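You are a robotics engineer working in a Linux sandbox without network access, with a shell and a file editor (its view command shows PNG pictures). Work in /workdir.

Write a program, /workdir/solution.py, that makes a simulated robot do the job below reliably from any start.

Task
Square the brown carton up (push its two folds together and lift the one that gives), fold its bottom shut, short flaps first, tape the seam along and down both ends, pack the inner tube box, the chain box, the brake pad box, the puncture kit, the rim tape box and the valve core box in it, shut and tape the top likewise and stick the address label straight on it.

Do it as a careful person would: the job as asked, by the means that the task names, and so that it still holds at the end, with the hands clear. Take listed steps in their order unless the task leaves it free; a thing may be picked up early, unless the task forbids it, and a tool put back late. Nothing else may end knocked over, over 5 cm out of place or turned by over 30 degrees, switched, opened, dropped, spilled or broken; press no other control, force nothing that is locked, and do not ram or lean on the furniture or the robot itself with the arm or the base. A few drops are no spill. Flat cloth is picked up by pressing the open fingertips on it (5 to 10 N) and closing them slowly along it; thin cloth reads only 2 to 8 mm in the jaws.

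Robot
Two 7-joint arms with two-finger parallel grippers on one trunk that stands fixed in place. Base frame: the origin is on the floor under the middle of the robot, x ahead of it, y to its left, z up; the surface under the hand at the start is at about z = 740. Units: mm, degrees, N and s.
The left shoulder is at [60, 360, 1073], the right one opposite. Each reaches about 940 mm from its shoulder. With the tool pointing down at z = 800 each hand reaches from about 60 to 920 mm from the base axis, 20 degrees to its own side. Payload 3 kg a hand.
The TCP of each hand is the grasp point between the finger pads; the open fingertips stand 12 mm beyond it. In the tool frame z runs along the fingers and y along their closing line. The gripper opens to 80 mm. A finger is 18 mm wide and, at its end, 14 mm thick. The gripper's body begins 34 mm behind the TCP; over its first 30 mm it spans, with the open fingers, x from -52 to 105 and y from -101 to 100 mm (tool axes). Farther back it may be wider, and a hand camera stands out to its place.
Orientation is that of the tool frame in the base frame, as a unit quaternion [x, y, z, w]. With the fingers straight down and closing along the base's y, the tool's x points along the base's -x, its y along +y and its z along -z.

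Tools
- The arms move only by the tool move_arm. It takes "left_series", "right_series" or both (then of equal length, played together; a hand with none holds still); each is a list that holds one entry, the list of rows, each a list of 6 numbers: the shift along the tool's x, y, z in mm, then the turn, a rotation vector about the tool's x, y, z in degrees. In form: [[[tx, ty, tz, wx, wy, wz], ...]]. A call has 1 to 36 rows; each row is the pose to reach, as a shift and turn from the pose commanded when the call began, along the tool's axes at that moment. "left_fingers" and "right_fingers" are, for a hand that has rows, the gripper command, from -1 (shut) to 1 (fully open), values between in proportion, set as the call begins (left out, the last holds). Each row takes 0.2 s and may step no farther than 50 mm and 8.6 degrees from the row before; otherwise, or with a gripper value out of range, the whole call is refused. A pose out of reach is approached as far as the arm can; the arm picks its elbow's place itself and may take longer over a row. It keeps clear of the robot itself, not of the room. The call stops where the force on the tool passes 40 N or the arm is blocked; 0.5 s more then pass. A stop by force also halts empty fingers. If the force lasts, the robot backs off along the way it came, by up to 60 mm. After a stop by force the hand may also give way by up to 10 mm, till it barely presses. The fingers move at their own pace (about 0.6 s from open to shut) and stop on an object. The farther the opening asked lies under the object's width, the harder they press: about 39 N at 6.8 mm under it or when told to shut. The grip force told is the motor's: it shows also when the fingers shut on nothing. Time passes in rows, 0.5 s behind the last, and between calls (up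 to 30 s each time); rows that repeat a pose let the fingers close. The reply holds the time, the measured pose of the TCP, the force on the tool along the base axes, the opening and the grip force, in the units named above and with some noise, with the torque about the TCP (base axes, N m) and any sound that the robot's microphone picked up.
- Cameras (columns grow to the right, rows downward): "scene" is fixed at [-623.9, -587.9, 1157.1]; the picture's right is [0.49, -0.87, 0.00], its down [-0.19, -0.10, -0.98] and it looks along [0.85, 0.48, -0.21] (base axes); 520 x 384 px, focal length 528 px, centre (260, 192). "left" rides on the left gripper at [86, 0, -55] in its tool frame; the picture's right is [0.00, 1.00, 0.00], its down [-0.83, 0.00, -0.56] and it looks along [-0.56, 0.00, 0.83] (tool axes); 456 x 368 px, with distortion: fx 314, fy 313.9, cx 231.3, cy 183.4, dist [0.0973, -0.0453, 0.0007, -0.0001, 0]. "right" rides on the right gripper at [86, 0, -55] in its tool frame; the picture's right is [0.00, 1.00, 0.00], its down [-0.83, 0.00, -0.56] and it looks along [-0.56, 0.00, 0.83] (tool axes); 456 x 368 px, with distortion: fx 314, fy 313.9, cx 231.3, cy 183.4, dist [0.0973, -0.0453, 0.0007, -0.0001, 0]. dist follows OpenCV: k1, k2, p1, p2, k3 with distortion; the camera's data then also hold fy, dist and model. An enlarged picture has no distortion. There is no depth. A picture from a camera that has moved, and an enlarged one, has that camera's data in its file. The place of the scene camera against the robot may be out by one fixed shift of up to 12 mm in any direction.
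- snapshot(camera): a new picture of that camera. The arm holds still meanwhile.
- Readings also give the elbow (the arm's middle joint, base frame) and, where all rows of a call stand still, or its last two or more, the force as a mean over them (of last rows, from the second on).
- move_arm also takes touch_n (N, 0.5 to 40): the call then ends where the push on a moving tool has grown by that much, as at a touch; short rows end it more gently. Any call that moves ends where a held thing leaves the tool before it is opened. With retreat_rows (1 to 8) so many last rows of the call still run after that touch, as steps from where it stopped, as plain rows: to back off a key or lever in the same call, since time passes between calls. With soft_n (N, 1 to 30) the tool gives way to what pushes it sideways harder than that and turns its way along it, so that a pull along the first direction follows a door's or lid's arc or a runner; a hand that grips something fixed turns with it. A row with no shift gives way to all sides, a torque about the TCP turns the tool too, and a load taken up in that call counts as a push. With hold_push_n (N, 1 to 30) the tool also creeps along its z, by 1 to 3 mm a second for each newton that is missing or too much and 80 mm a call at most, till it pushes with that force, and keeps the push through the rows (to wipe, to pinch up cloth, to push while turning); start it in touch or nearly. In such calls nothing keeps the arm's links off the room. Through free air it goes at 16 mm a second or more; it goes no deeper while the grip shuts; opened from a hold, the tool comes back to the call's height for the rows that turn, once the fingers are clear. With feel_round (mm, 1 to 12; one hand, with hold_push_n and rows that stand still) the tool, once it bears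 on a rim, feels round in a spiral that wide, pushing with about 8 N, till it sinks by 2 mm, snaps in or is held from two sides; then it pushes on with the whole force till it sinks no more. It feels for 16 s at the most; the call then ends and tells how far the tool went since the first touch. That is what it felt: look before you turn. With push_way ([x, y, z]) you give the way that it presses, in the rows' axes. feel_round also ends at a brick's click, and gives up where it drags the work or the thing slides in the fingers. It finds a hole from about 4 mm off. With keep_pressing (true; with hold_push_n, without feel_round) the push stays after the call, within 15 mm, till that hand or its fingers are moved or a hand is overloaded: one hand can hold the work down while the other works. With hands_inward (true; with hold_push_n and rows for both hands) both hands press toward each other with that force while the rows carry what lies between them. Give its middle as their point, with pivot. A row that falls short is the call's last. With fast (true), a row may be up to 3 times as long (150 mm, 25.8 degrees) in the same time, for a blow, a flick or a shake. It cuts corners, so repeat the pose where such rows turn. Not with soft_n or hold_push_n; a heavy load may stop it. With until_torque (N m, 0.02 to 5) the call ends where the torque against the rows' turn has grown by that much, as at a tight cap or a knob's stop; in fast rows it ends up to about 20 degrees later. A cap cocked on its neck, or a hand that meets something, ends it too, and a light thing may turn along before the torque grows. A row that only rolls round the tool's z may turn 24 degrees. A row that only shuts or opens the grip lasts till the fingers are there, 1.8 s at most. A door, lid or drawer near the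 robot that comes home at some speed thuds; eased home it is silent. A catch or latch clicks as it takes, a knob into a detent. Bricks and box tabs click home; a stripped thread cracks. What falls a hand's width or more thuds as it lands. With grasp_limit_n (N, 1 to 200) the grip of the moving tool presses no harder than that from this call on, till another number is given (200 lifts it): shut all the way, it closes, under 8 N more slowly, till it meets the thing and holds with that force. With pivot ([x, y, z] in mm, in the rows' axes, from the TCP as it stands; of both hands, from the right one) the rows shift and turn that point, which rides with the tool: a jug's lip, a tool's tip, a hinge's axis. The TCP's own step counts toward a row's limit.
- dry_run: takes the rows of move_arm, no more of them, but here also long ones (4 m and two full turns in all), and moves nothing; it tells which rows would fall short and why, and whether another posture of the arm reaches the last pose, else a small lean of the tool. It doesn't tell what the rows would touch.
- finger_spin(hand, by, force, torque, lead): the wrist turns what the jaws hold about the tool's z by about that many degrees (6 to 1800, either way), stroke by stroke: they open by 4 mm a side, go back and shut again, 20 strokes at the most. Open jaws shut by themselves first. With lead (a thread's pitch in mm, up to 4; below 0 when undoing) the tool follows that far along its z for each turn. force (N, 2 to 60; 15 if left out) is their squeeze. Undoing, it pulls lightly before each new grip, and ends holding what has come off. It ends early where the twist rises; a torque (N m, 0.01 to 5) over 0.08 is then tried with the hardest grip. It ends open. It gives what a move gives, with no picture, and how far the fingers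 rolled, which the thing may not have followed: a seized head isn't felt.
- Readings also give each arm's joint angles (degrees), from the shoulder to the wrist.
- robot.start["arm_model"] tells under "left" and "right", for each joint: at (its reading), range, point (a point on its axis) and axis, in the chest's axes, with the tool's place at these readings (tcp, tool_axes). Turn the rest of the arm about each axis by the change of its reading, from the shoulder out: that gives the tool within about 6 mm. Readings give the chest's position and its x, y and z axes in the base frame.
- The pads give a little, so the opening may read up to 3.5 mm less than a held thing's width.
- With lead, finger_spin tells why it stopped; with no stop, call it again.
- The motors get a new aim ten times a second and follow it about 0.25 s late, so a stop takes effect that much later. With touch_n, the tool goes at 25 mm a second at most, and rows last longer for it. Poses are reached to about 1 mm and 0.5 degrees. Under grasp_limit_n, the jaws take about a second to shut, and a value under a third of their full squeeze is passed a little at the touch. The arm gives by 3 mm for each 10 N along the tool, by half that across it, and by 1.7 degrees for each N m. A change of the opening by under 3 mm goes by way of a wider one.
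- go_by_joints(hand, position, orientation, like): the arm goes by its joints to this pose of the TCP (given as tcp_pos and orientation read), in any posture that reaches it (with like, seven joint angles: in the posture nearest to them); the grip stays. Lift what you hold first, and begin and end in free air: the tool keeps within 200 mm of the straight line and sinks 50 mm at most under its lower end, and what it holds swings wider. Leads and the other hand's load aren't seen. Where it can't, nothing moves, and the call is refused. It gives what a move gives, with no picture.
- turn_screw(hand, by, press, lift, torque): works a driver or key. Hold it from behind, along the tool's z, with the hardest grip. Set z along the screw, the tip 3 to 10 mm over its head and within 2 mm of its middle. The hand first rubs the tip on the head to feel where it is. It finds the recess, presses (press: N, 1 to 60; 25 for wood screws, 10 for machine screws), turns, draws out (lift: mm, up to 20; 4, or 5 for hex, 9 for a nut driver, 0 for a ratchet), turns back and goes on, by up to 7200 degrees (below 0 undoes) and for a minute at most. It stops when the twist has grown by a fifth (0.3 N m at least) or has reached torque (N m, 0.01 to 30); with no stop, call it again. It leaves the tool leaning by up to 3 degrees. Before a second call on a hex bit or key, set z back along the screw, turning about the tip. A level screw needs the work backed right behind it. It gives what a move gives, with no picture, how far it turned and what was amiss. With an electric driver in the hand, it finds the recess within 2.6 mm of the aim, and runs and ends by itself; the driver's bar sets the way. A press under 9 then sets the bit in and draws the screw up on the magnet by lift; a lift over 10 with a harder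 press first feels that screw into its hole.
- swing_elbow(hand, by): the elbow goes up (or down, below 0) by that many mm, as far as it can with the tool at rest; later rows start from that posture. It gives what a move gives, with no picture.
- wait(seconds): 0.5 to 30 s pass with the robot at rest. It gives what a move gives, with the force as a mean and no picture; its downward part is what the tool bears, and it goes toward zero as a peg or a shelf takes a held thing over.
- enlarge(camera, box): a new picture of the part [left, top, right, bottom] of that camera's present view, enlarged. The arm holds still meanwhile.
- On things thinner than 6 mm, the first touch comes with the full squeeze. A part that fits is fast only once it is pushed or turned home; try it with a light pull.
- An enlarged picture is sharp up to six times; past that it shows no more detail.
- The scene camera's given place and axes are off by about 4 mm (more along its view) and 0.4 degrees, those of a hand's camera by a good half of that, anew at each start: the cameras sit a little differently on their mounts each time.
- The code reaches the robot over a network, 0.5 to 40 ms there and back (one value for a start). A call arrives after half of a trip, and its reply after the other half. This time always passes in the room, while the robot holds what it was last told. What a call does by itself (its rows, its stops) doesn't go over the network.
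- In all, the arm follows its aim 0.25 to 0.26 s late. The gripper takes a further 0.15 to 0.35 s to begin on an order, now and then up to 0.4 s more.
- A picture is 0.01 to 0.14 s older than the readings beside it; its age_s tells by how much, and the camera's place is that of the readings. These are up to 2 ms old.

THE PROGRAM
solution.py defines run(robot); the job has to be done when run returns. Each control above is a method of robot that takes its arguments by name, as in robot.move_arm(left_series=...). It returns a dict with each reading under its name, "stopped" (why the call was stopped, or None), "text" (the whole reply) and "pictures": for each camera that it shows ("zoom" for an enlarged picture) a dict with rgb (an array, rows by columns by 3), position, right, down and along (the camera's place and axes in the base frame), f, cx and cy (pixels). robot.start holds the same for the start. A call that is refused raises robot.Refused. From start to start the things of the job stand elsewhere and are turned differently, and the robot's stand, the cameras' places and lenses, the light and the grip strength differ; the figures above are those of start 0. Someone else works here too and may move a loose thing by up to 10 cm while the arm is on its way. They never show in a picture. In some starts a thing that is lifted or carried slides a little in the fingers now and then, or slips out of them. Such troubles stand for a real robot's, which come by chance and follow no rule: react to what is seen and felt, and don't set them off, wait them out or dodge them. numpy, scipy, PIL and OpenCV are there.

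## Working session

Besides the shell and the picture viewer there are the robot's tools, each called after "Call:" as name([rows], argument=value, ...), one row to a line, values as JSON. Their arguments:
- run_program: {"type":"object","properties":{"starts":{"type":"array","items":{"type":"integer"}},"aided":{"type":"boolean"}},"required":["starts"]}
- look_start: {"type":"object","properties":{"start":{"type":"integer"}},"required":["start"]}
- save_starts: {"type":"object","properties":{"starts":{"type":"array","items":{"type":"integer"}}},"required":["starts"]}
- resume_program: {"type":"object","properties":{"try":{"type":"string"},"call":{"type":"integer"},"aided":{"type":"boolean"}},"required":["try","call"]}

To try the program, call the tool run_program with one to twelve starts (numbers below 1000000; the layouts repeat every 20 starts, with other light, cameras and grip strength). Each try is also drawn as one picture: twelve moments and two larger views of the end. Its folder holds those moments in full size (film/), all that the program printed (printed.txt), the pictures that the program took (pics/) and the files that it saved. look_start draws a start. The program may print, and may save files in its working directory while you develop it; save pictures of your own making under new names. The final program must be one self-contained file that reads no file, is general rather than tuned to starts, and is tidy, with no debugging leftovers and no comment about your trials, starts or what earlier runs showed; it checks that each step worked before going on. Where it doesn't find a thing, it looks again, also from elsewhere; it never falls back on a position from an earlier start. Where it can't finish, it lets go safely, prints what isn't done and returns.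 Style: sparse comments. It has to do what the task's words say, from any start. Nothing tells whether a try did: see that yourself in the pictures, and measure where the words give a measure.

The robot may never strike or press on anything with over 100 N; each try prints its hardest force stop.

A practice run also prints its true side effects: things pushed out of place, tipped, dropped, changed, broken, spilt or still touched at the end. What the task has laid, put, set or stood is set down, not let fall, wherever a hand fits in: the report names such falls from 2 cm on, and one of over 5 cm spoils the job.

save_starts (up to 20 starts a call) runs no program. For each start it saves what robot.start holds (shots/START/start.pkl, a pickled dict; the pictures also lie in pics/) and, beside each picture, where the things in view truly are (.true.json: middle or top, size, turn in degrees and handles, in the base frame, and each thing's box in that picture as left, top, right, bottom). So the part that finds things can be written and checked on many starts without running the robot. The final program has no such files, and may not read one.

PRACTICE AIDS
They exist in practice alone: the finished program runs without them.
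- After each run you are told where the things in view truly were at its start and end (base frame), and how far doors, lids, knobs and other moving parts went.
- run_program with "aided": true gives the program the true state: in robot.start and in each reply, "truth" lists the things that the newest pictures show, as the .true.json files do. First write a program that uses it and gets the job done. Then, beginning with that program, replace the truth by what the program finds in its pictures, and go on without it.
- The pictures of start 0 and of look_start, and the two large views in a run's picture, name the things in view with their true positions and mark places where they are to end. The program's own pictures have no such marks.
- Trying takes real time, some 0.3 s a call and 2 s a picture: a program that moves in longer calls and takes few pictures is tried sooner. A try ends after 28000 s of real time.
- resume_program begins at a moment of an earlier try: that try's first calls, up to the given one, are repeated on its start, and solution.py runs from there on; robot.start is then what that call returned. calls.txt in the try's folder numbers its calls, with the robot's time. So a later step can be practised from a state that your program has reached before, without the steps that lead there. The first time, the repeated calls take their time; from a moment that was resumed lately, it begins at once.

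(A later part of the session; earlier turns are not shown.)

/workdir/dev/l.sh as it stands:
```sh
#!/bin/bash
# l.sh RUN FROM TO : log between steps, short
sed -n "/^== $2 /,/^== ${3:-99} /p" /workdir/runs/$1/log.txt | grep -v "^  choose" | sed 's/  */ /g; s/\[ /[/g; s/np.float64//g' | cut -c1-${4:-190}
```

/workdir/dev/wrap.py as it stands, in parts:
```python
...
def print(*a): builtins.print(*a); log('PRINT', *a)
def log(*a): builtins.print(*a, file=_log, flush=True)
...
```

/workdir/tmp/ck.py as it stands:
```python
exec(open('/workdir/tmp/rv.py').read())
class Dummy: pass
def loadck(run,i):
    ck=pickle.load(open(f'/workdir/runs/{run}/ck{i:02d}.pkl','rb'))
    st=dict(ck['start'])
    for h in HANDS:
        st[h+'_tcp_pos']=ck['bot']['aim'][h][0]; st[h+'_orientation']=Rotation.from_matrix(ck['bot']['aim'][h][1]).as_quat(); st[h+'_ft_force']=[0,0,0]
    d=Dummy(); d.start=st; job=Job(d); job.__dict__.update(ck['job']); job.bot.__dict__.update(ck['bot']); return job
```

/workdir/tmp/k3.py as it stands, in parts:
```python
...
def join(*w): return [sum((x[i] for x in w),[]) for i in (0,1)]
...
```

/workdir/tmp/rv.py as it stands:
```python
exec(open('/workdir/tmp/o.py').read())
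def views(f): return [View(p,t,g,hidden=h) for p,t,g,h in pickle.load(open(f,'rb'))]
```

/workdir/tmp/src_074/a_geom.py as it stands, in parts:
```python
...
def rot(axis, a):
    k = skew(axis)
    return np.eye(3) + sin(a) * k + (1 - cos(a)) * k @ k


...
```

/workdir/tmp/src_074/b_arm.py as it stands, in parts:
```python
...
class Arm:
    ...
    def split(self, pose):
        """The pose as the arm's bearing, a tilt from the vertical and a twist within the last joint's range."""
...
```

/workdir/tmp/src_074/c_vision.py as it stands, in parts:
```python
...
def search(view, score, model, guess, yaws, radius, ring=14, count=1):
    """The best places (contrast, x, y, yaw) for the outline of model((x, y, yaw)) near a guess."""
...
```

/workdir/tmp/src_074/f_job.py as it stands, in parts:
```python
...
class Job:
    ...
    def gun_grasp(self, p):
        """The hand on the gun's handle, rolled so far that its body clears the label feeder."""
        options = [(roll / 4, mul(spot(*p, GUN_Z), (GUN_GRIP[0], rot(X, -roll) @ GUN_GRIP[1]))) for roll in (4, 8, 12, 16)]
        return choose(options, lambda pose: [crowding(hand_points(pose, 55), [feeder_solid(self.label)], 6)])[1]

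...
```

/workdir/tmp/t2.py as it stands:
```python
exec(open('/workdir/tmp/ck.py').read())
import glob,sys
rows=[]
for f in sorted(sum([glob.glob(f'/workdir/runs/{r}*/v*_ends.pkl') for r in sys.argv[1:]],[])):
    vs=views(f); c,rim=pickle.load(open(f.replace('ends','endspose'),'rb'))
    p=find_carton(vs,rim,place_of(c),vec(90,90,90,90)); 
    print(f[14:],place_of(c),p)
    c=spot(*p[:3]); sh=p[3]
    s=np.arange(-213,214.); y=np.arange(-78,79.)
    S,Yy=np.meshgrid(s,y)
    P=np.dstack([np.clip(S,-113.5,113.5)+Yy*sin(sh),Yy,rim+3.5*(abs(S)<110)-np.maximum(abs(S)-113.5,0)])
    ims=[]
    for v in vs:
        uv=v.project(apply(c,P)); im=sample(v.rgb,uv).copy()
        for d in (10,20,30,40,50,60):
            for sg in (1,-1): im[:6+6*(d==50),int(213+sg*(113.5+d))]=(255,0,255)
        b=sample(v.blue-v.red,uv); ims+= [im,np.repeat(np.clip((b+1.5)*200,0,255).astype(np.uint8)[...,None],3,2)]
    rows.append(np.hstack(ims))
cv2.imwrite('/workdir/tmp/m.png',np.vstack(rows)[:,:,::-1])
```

View /workdir/tmp/m.png

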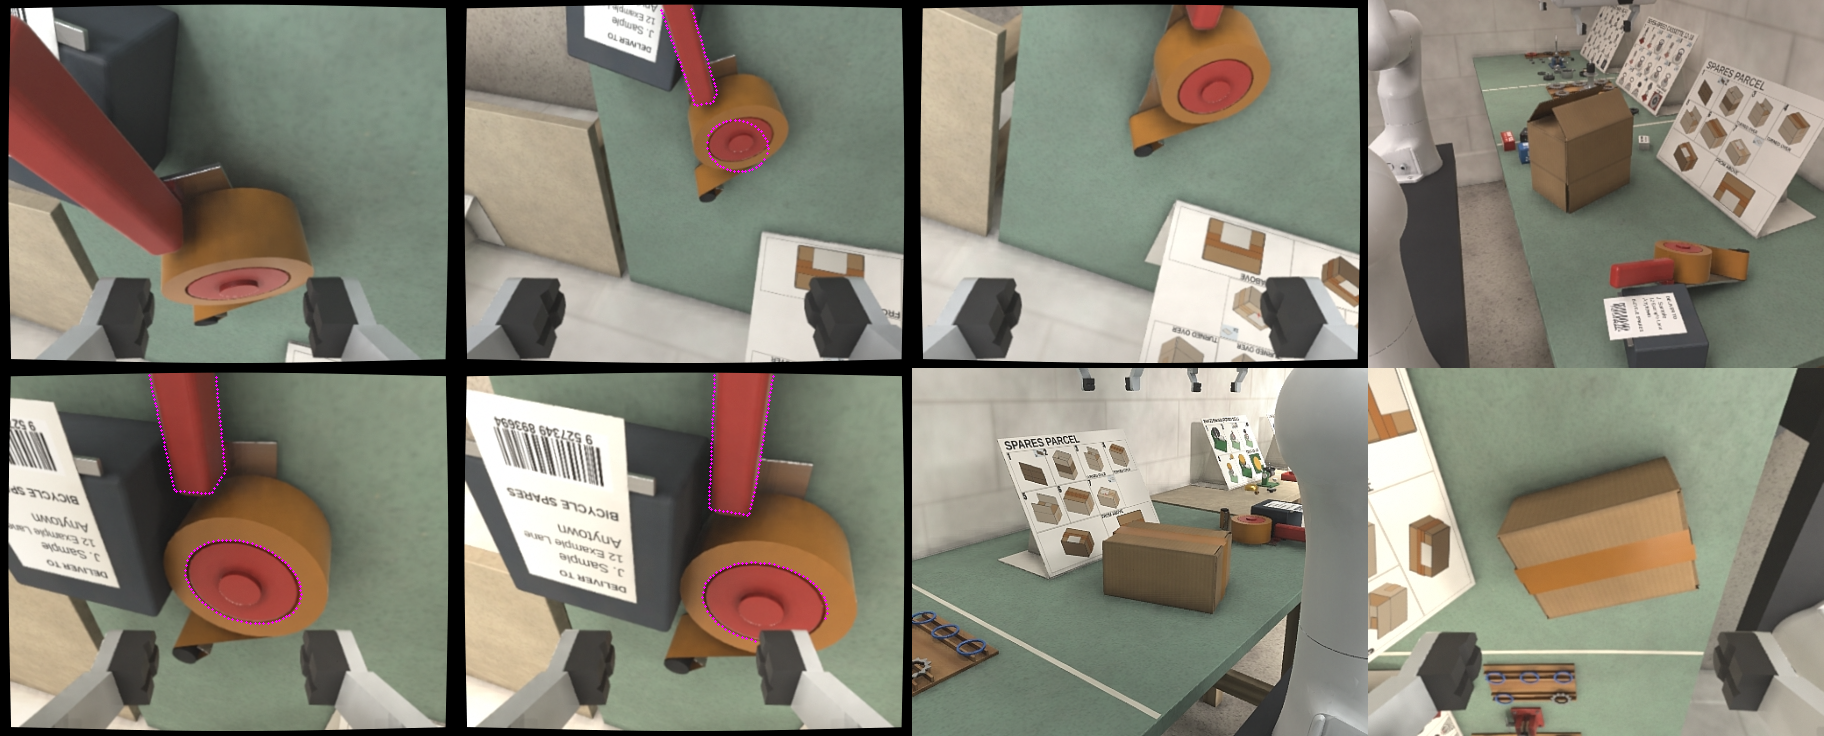

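```bash
cd /workdir; for d in runs/0[4-7]*_start*; do [ -f $d/log.txt ] || continue; awk -v d=$(basename $d) '/^== /{st=$2} /left the tool/ && !/PRINT|FAILED/{ match($0,/stopped[^:]*:/); print d, "step",st, "call",$1, substr($0,RSTART,RLENGTH), "| prev:", substr(prev,1,75)} /move/{prev=$0; gsub(/ +/," ",prev)}' $d/log.txt; done; echo; for d in runs/0[5-7]*_start*; do [ -f $d/log.txt ] && echo -n "$(basename $d | sed 's/_start/:/')=$(grep '^== ' $d/log.txt | tail -1 | cut -d' ' -f2) "; done
```

```text
055_start8 step 6 call 131 stopped in row 21 (right hand): | prev:  130 move 234s l [ 526 232 1135] F[-0.5 0. 0.4] g50 q 
055_start8 step 6 call stopped stopped in row 21 (right hand): | prev: FAILED Failed('stopped in row 21 (right hand): the held thing left the tool
059_start0 step 6 call 116 stopped in row 2 (right hand): | prev:  115 move 183s r [ 448 -210 832] F[0.2 0.3 0.4] g0 
059_start3 step 19 call 324 stopped in row 2 (right hand): | prev:  322 move 538s r [ 542 -150 1070] F[0. 0.7 0.2] g0 
059_start6 step 14 call 261 stopped in row 7 (left hand): | prev:  260 move 430s l [433 353 769] F[0. 0.3 0.6] g55 
061_start0 step 6 call 190 stopped in row 4 (right hand): | prev:  189 move 290s r [ 452 -217 774] F[-1.6 0.9 7.5] g22 T[-37 1 -3] 
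061_start0 step 9 call 453 stopped in row 9 (left hand): | prev:  452 move 665s l [541 452 762] F[ 0.7 -0.4 -0.1] g39 
061_start3 step 13 call 263 stopped in row 7 (left hand): | prev:  262 move 418s l [486 367 782] F[ 0.1 -0.3 0.5] g52 
061_start7 step 6 call 371 stopped in row 3 (right hand): | prev:  370 move 508s r [ 525 -325 833] F[-0.3 -0.1 0.1] g0 
067_start24 step 6 call 84 stopped in row 9 (right hand): | prev:  82 move 146s r [ 442 -142 772] F[0.5 0.5 3.1] g22 T[-20 -2 10] 
067_start24 step 13 call 350 stopped in row 7 (left hand): | prev:  349 move 572s l [377 397 782] F[-0.5 0.7 1.7] g50 
067_start26 step 14 call 308 stopped in row 7 (left hand): | prev:  307 move 483s l [431 354 769] F[-0.3 -0.1 -0.1] g55 
067_start33 step 10 call 282 stopped in row 7 (left hand): | prev:  281 move 468s l [512 330 764] F[ 0.1 -0.9 -0.2] g49 
067_start33 step 19 call 436 stopped in row 10 (right hand): | prev:  434 move 723s r [ 522 -220 775] F[-0.6 0.7 7.5] g23 T[-41 13 -1] 
073_start43 step 19 call 328 stopped in row 15 (right hand): | prev:  326 move 619s r [ 557 -145 772] F[ 1.3 -0.2 3.6] g22 T[-24 5 4] 
074_start62 step 19 call 394 stopped (right hand): | prev:  393 move 724s r [ 421 -282 1005] F[-0.3 -0.9 -0.3] g23 T[ 1 4 -1] 
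074_start65 step 6 call 95 stopped in row 9 (right hand): | prev:  93 move 188s r [ 466 -270 774] F[0. 1.3 4.7] g26 
074_start65 step 6 call 125 stopped in row 18 (right hand): | prev:  123 move 233s r [ 474 -272 774] F[0.1 1.8 4.5] g25 

050:0= 051:1= 051:10= 051:2= 051:3= 051:4= 051:5= 051:6= 051:7= 051:8= 051:9= 052:11= 052:12= 052:13= 052:14= 052:15= 052:16= 052:17= 052:18= 052:19= 052:5= 053:1=0 053:2=0 053:5=0 053:8=0 054:1=5 054:2=5 054:5=5 054:8=5 055:1=2 055:2=14 055:5=8 055:8=6 056:2= 057:2= 058:1=21 058:2=14 058:5=21 058:8=19 059:0=19 059:3=19 059:4=21 059:6=19 060:6=6 061:0=21 061:3=18 061:7=6 061:9=21 062:7= 063:7= 064:10=6 064:11=21 064:3=2 064:7=21 065:3=3 066:10=6 067:21=21 067:24=16 067:25=1 067:26=21 067:28=6 067:32=1 067:33=21 067:34=1 068:35=0 068:36=0 068:37=0 068:38=0 068:39=0 069:28=6 070:40=7 070:42=7 070:44=7 070:45=7 070:48=7 070:52=6 070:53=6 070:54=2 071:53= 072:54= 073:41=21 073:43=21 073:46=21 073:50=21 073:52=21 073:53=21 073:54=21 073:55=21 074:56=21 074:57=21 074:58=21 074:59=21 074:60=21 074:62=19 074:64=1 074:65=6 
```

```bash
cd /workdir; cat > tmp/a9.py <<'E'
import re,glob
for d in sorted(glob.glob('runs/07[034]_start*')):
    L=[re.sub(' +',' ',l) for l in open(d+'/log.txt')]
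    out=[]
    for i,l in enumerate(L):
        if i>3 and 'g30' in L[i-1] and 'g30' in L[i-2] and ' r [' in l and ' l [' not in l:
            roll=[x for x in L[max(0,i-12):i] if 'choose' in x]
            nxt=[x for x in L[i+1:i+5] if ' move ' in x][0]
            m=re.search(r'r \[ ?\d+ -?\d+ (\d+)\] F\[([^\]]*)\] g(\d+)',l)
            out.append('z%s Fz%s g%s %s'%(m[1],m[2].split()[-1],m[3],'SLIP' if 'left the' in nxt else ''))
    g=re.search(r'grip ([\d.]+)',''.join(L))
    print(d[5:],g and g[1],' | '.join(out))
E
python3 tmp/a9.py; python3 - <<'E'
exec(open('/workdir/tmp/ck.py').read())
import glob
for d in sorted(glob.glob('/workdir/runs/07[34]_start*')):
    try: job=loadck(d.split('/')[-1],1)
    except Exception as e: continue
    g=job.gun_grasp(job.gun); R=rot(Z,-job.gun[2])@g[1]
    print(d[-11:], 'roll %.0f'%np.degrees(np.arcsin(R[2,1])), end='; ')
E
```

```text
070_start40 23.9 
070_start42 40.9 
070_start44 37.8 
070_start45 28.5 
070_start48 32.7 
070_start52 None 
070_start53 19.5 
070_start54 None 
073_start41 27.5 z773 Fz2.6 g22  | z769 Fz2.9 g22 
073_start43 30.9 z774 Fz3.7 g22  | z772 Fz3.6 g22 SLIP | z773 Fz4.5 g23  | z774 Fz4.5 g24  | z773 Fz5.6 g23 
073_start46 20.5 z774 Fz5.2 g25  | z773 Fz4.4 g24 
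073_start50 36.2 z774 Fz5.6 g22 
073_start52 22.8 z773 Fz3.2 g22  | z772 Fz2.9 g22 
073_start53 20.3 z773 Fz3.5 g24  | z774 Fz4.3 g25  | z772 Fz4. g24 
073_start54 27.0 z773 Fz6.1 g24  | z773 Fz6.3 g24 
073_start55 32.9 z773 Fz4.7 g24  | z773 Fz5.1 g24 
074_start56 36.8 z775 Fz5.9 g23 
074_start57 22.1 z774 Fz4.3 g23  | z773 Fz2.7 g22 
074_start58 20.1 z772 Fz2.3 g24  | z773 Fz4.7 g26 
074_start59 24.1 z772 Fz3.3 g22  | z773 Fz2.3 g23 
074_start60 21.2 z772 Fz2.4 g25  | z772 Fz2.9 g25 
074_start62 29.7 z773 Fz6.8 g25  | z773 Fz8.2 g25 
074_start64 None 
074_start65 None z774 Fz4.7 g26 SLIP | z774 Fz4.5 g25 SLIP
073_start41 roll -8; 073_start43 roll -8; 073_start46 roll -16; 073_start50 roll -8; 073_start52 roll -4; 073_start53 roll -12; 073_start54 roll -12; 073_start55 roll -12; 074_start56 roll -12; 074_start57 roll -8; 074_start58 roll -12; 074_start59 roll -4; 074_start60 roll -12; 074_start62 roll -16; 074_start64 roll -4; 074_start65 roll -16; 
```

```bash
cd /workdir; python3 tmp/t2.py 074_start5[678] >/dev/null; python3 -c "
import cv2,numpy as np; im=cv2.imread('/workdir/tmp/m.png'); cv2.imwrite('/workdir/tmp/m.png',np.hstack([im[:,280:427],im[:,707:854],im[:,854:1000],im[:,1281:1430]]))"; dev/l.sh 074_start59 1 2 200 | grep -B9 PRINT | cut -c1-170; dev/l.sh 074_start59 1 2 200 | grep -A13 PRINT | cut -c1-150 | tail -9
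```

```text
 21 move 37s l [487 88 1038] F[0.1 -0.3 -0.8] g80 r [487 -243 1033] F[0.1 0.6 -0.6] g80 
 23 find_flat [458.3 -9.3 21.5] err [-2.7 -0.3] 0.5 0.3s
 plan [481. -134.7 3.5] cost 1.6 1.1s
 24 move 44s l [456 104 880] F[0.1 1.2 -0.1] g40 [21, 7, 12, 143, -4, 31, -33] r [575 -192 891] F[2.1 1.2 0.1] g80 [15, 15, 1, 128, 14, 38, -16] 
 25 move 45s l [457 104 813] F[-0.8 0.3 0.4] g40 r [573 -191 831] F[-0.1 -0.3 0.2] g80 
 hover [-3. -2. -0.1] share 0.73
 28 move 47s l [449 122 761] F[0.2 1. 0.3] g40 r [579 -209 779] F[-0.7 -0.6 0.1] g80 
 29 move 48s l [449 122 753] F[0.1 -0.2 0.3] g40 r [579 -209 771] F[-0.9 -0.8 -0.7] g80 
 30 move 50s l [453 110 753] F[-1.7 3.4 1.3] g40 r [575 -197 772] F[1.3 -1.8 2. ] g80 
PRINT square the carton: the fingers do not bear on the two folds
 plan [465. -94.9 -5.3] cost 1.5 1.1s
 36 move 64s l [458 99 882] F[0.6 0.7 0.5] g40 [23, 7, 10, 142, -2, 31, -33] r [575 -196 890] F[0.3 0.1 -0.1] g80 [16, 15, 0, 128, 15, 38, -17] 
 37 move 65s l [459 99 815] F[-0.5 -0.1 -0.7] g40 r [576 -196 827] F[0.7 -0.1 -1.6] g80 
 hover [-2.7 -1.4 0. ] share 0.72
 40 move 67s l [452 117 763] F[0.2 0.1 0.6] g40 r [582 -214 775] F[0.1 0. 0.9] g80 
 41 move 68s l [451 116 755] F[-0.3 0.7 -0.4] g40 r [582 -215 768] F[0.4 -0.5 -0.5] g80 
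 42 move 70s l [454 108 754] F[-5.1 12.5 4. ] g40 r [580 -207 768] F[5. -11. -0.3] g80 
 43 move 78s l [496 25 876] F[-0.7 2.4 -0.9] g40 [10, 17, 26, 134, 12, 21, -62] r [515 -216 914] F[0.1 -1.6 0.6] g80 [0, 6, 6, 140, 59, 51, -44] 
 44 move 81s l [511 -27 892] F[0.5 2.3 0. ] g40 [-18, 33, 56, 128, 45, 18, -108] r [496 -186 933] F[0.1 -0.4 2. ] g80 [1, 1, 8, 145, 76, 51, -46] 
```

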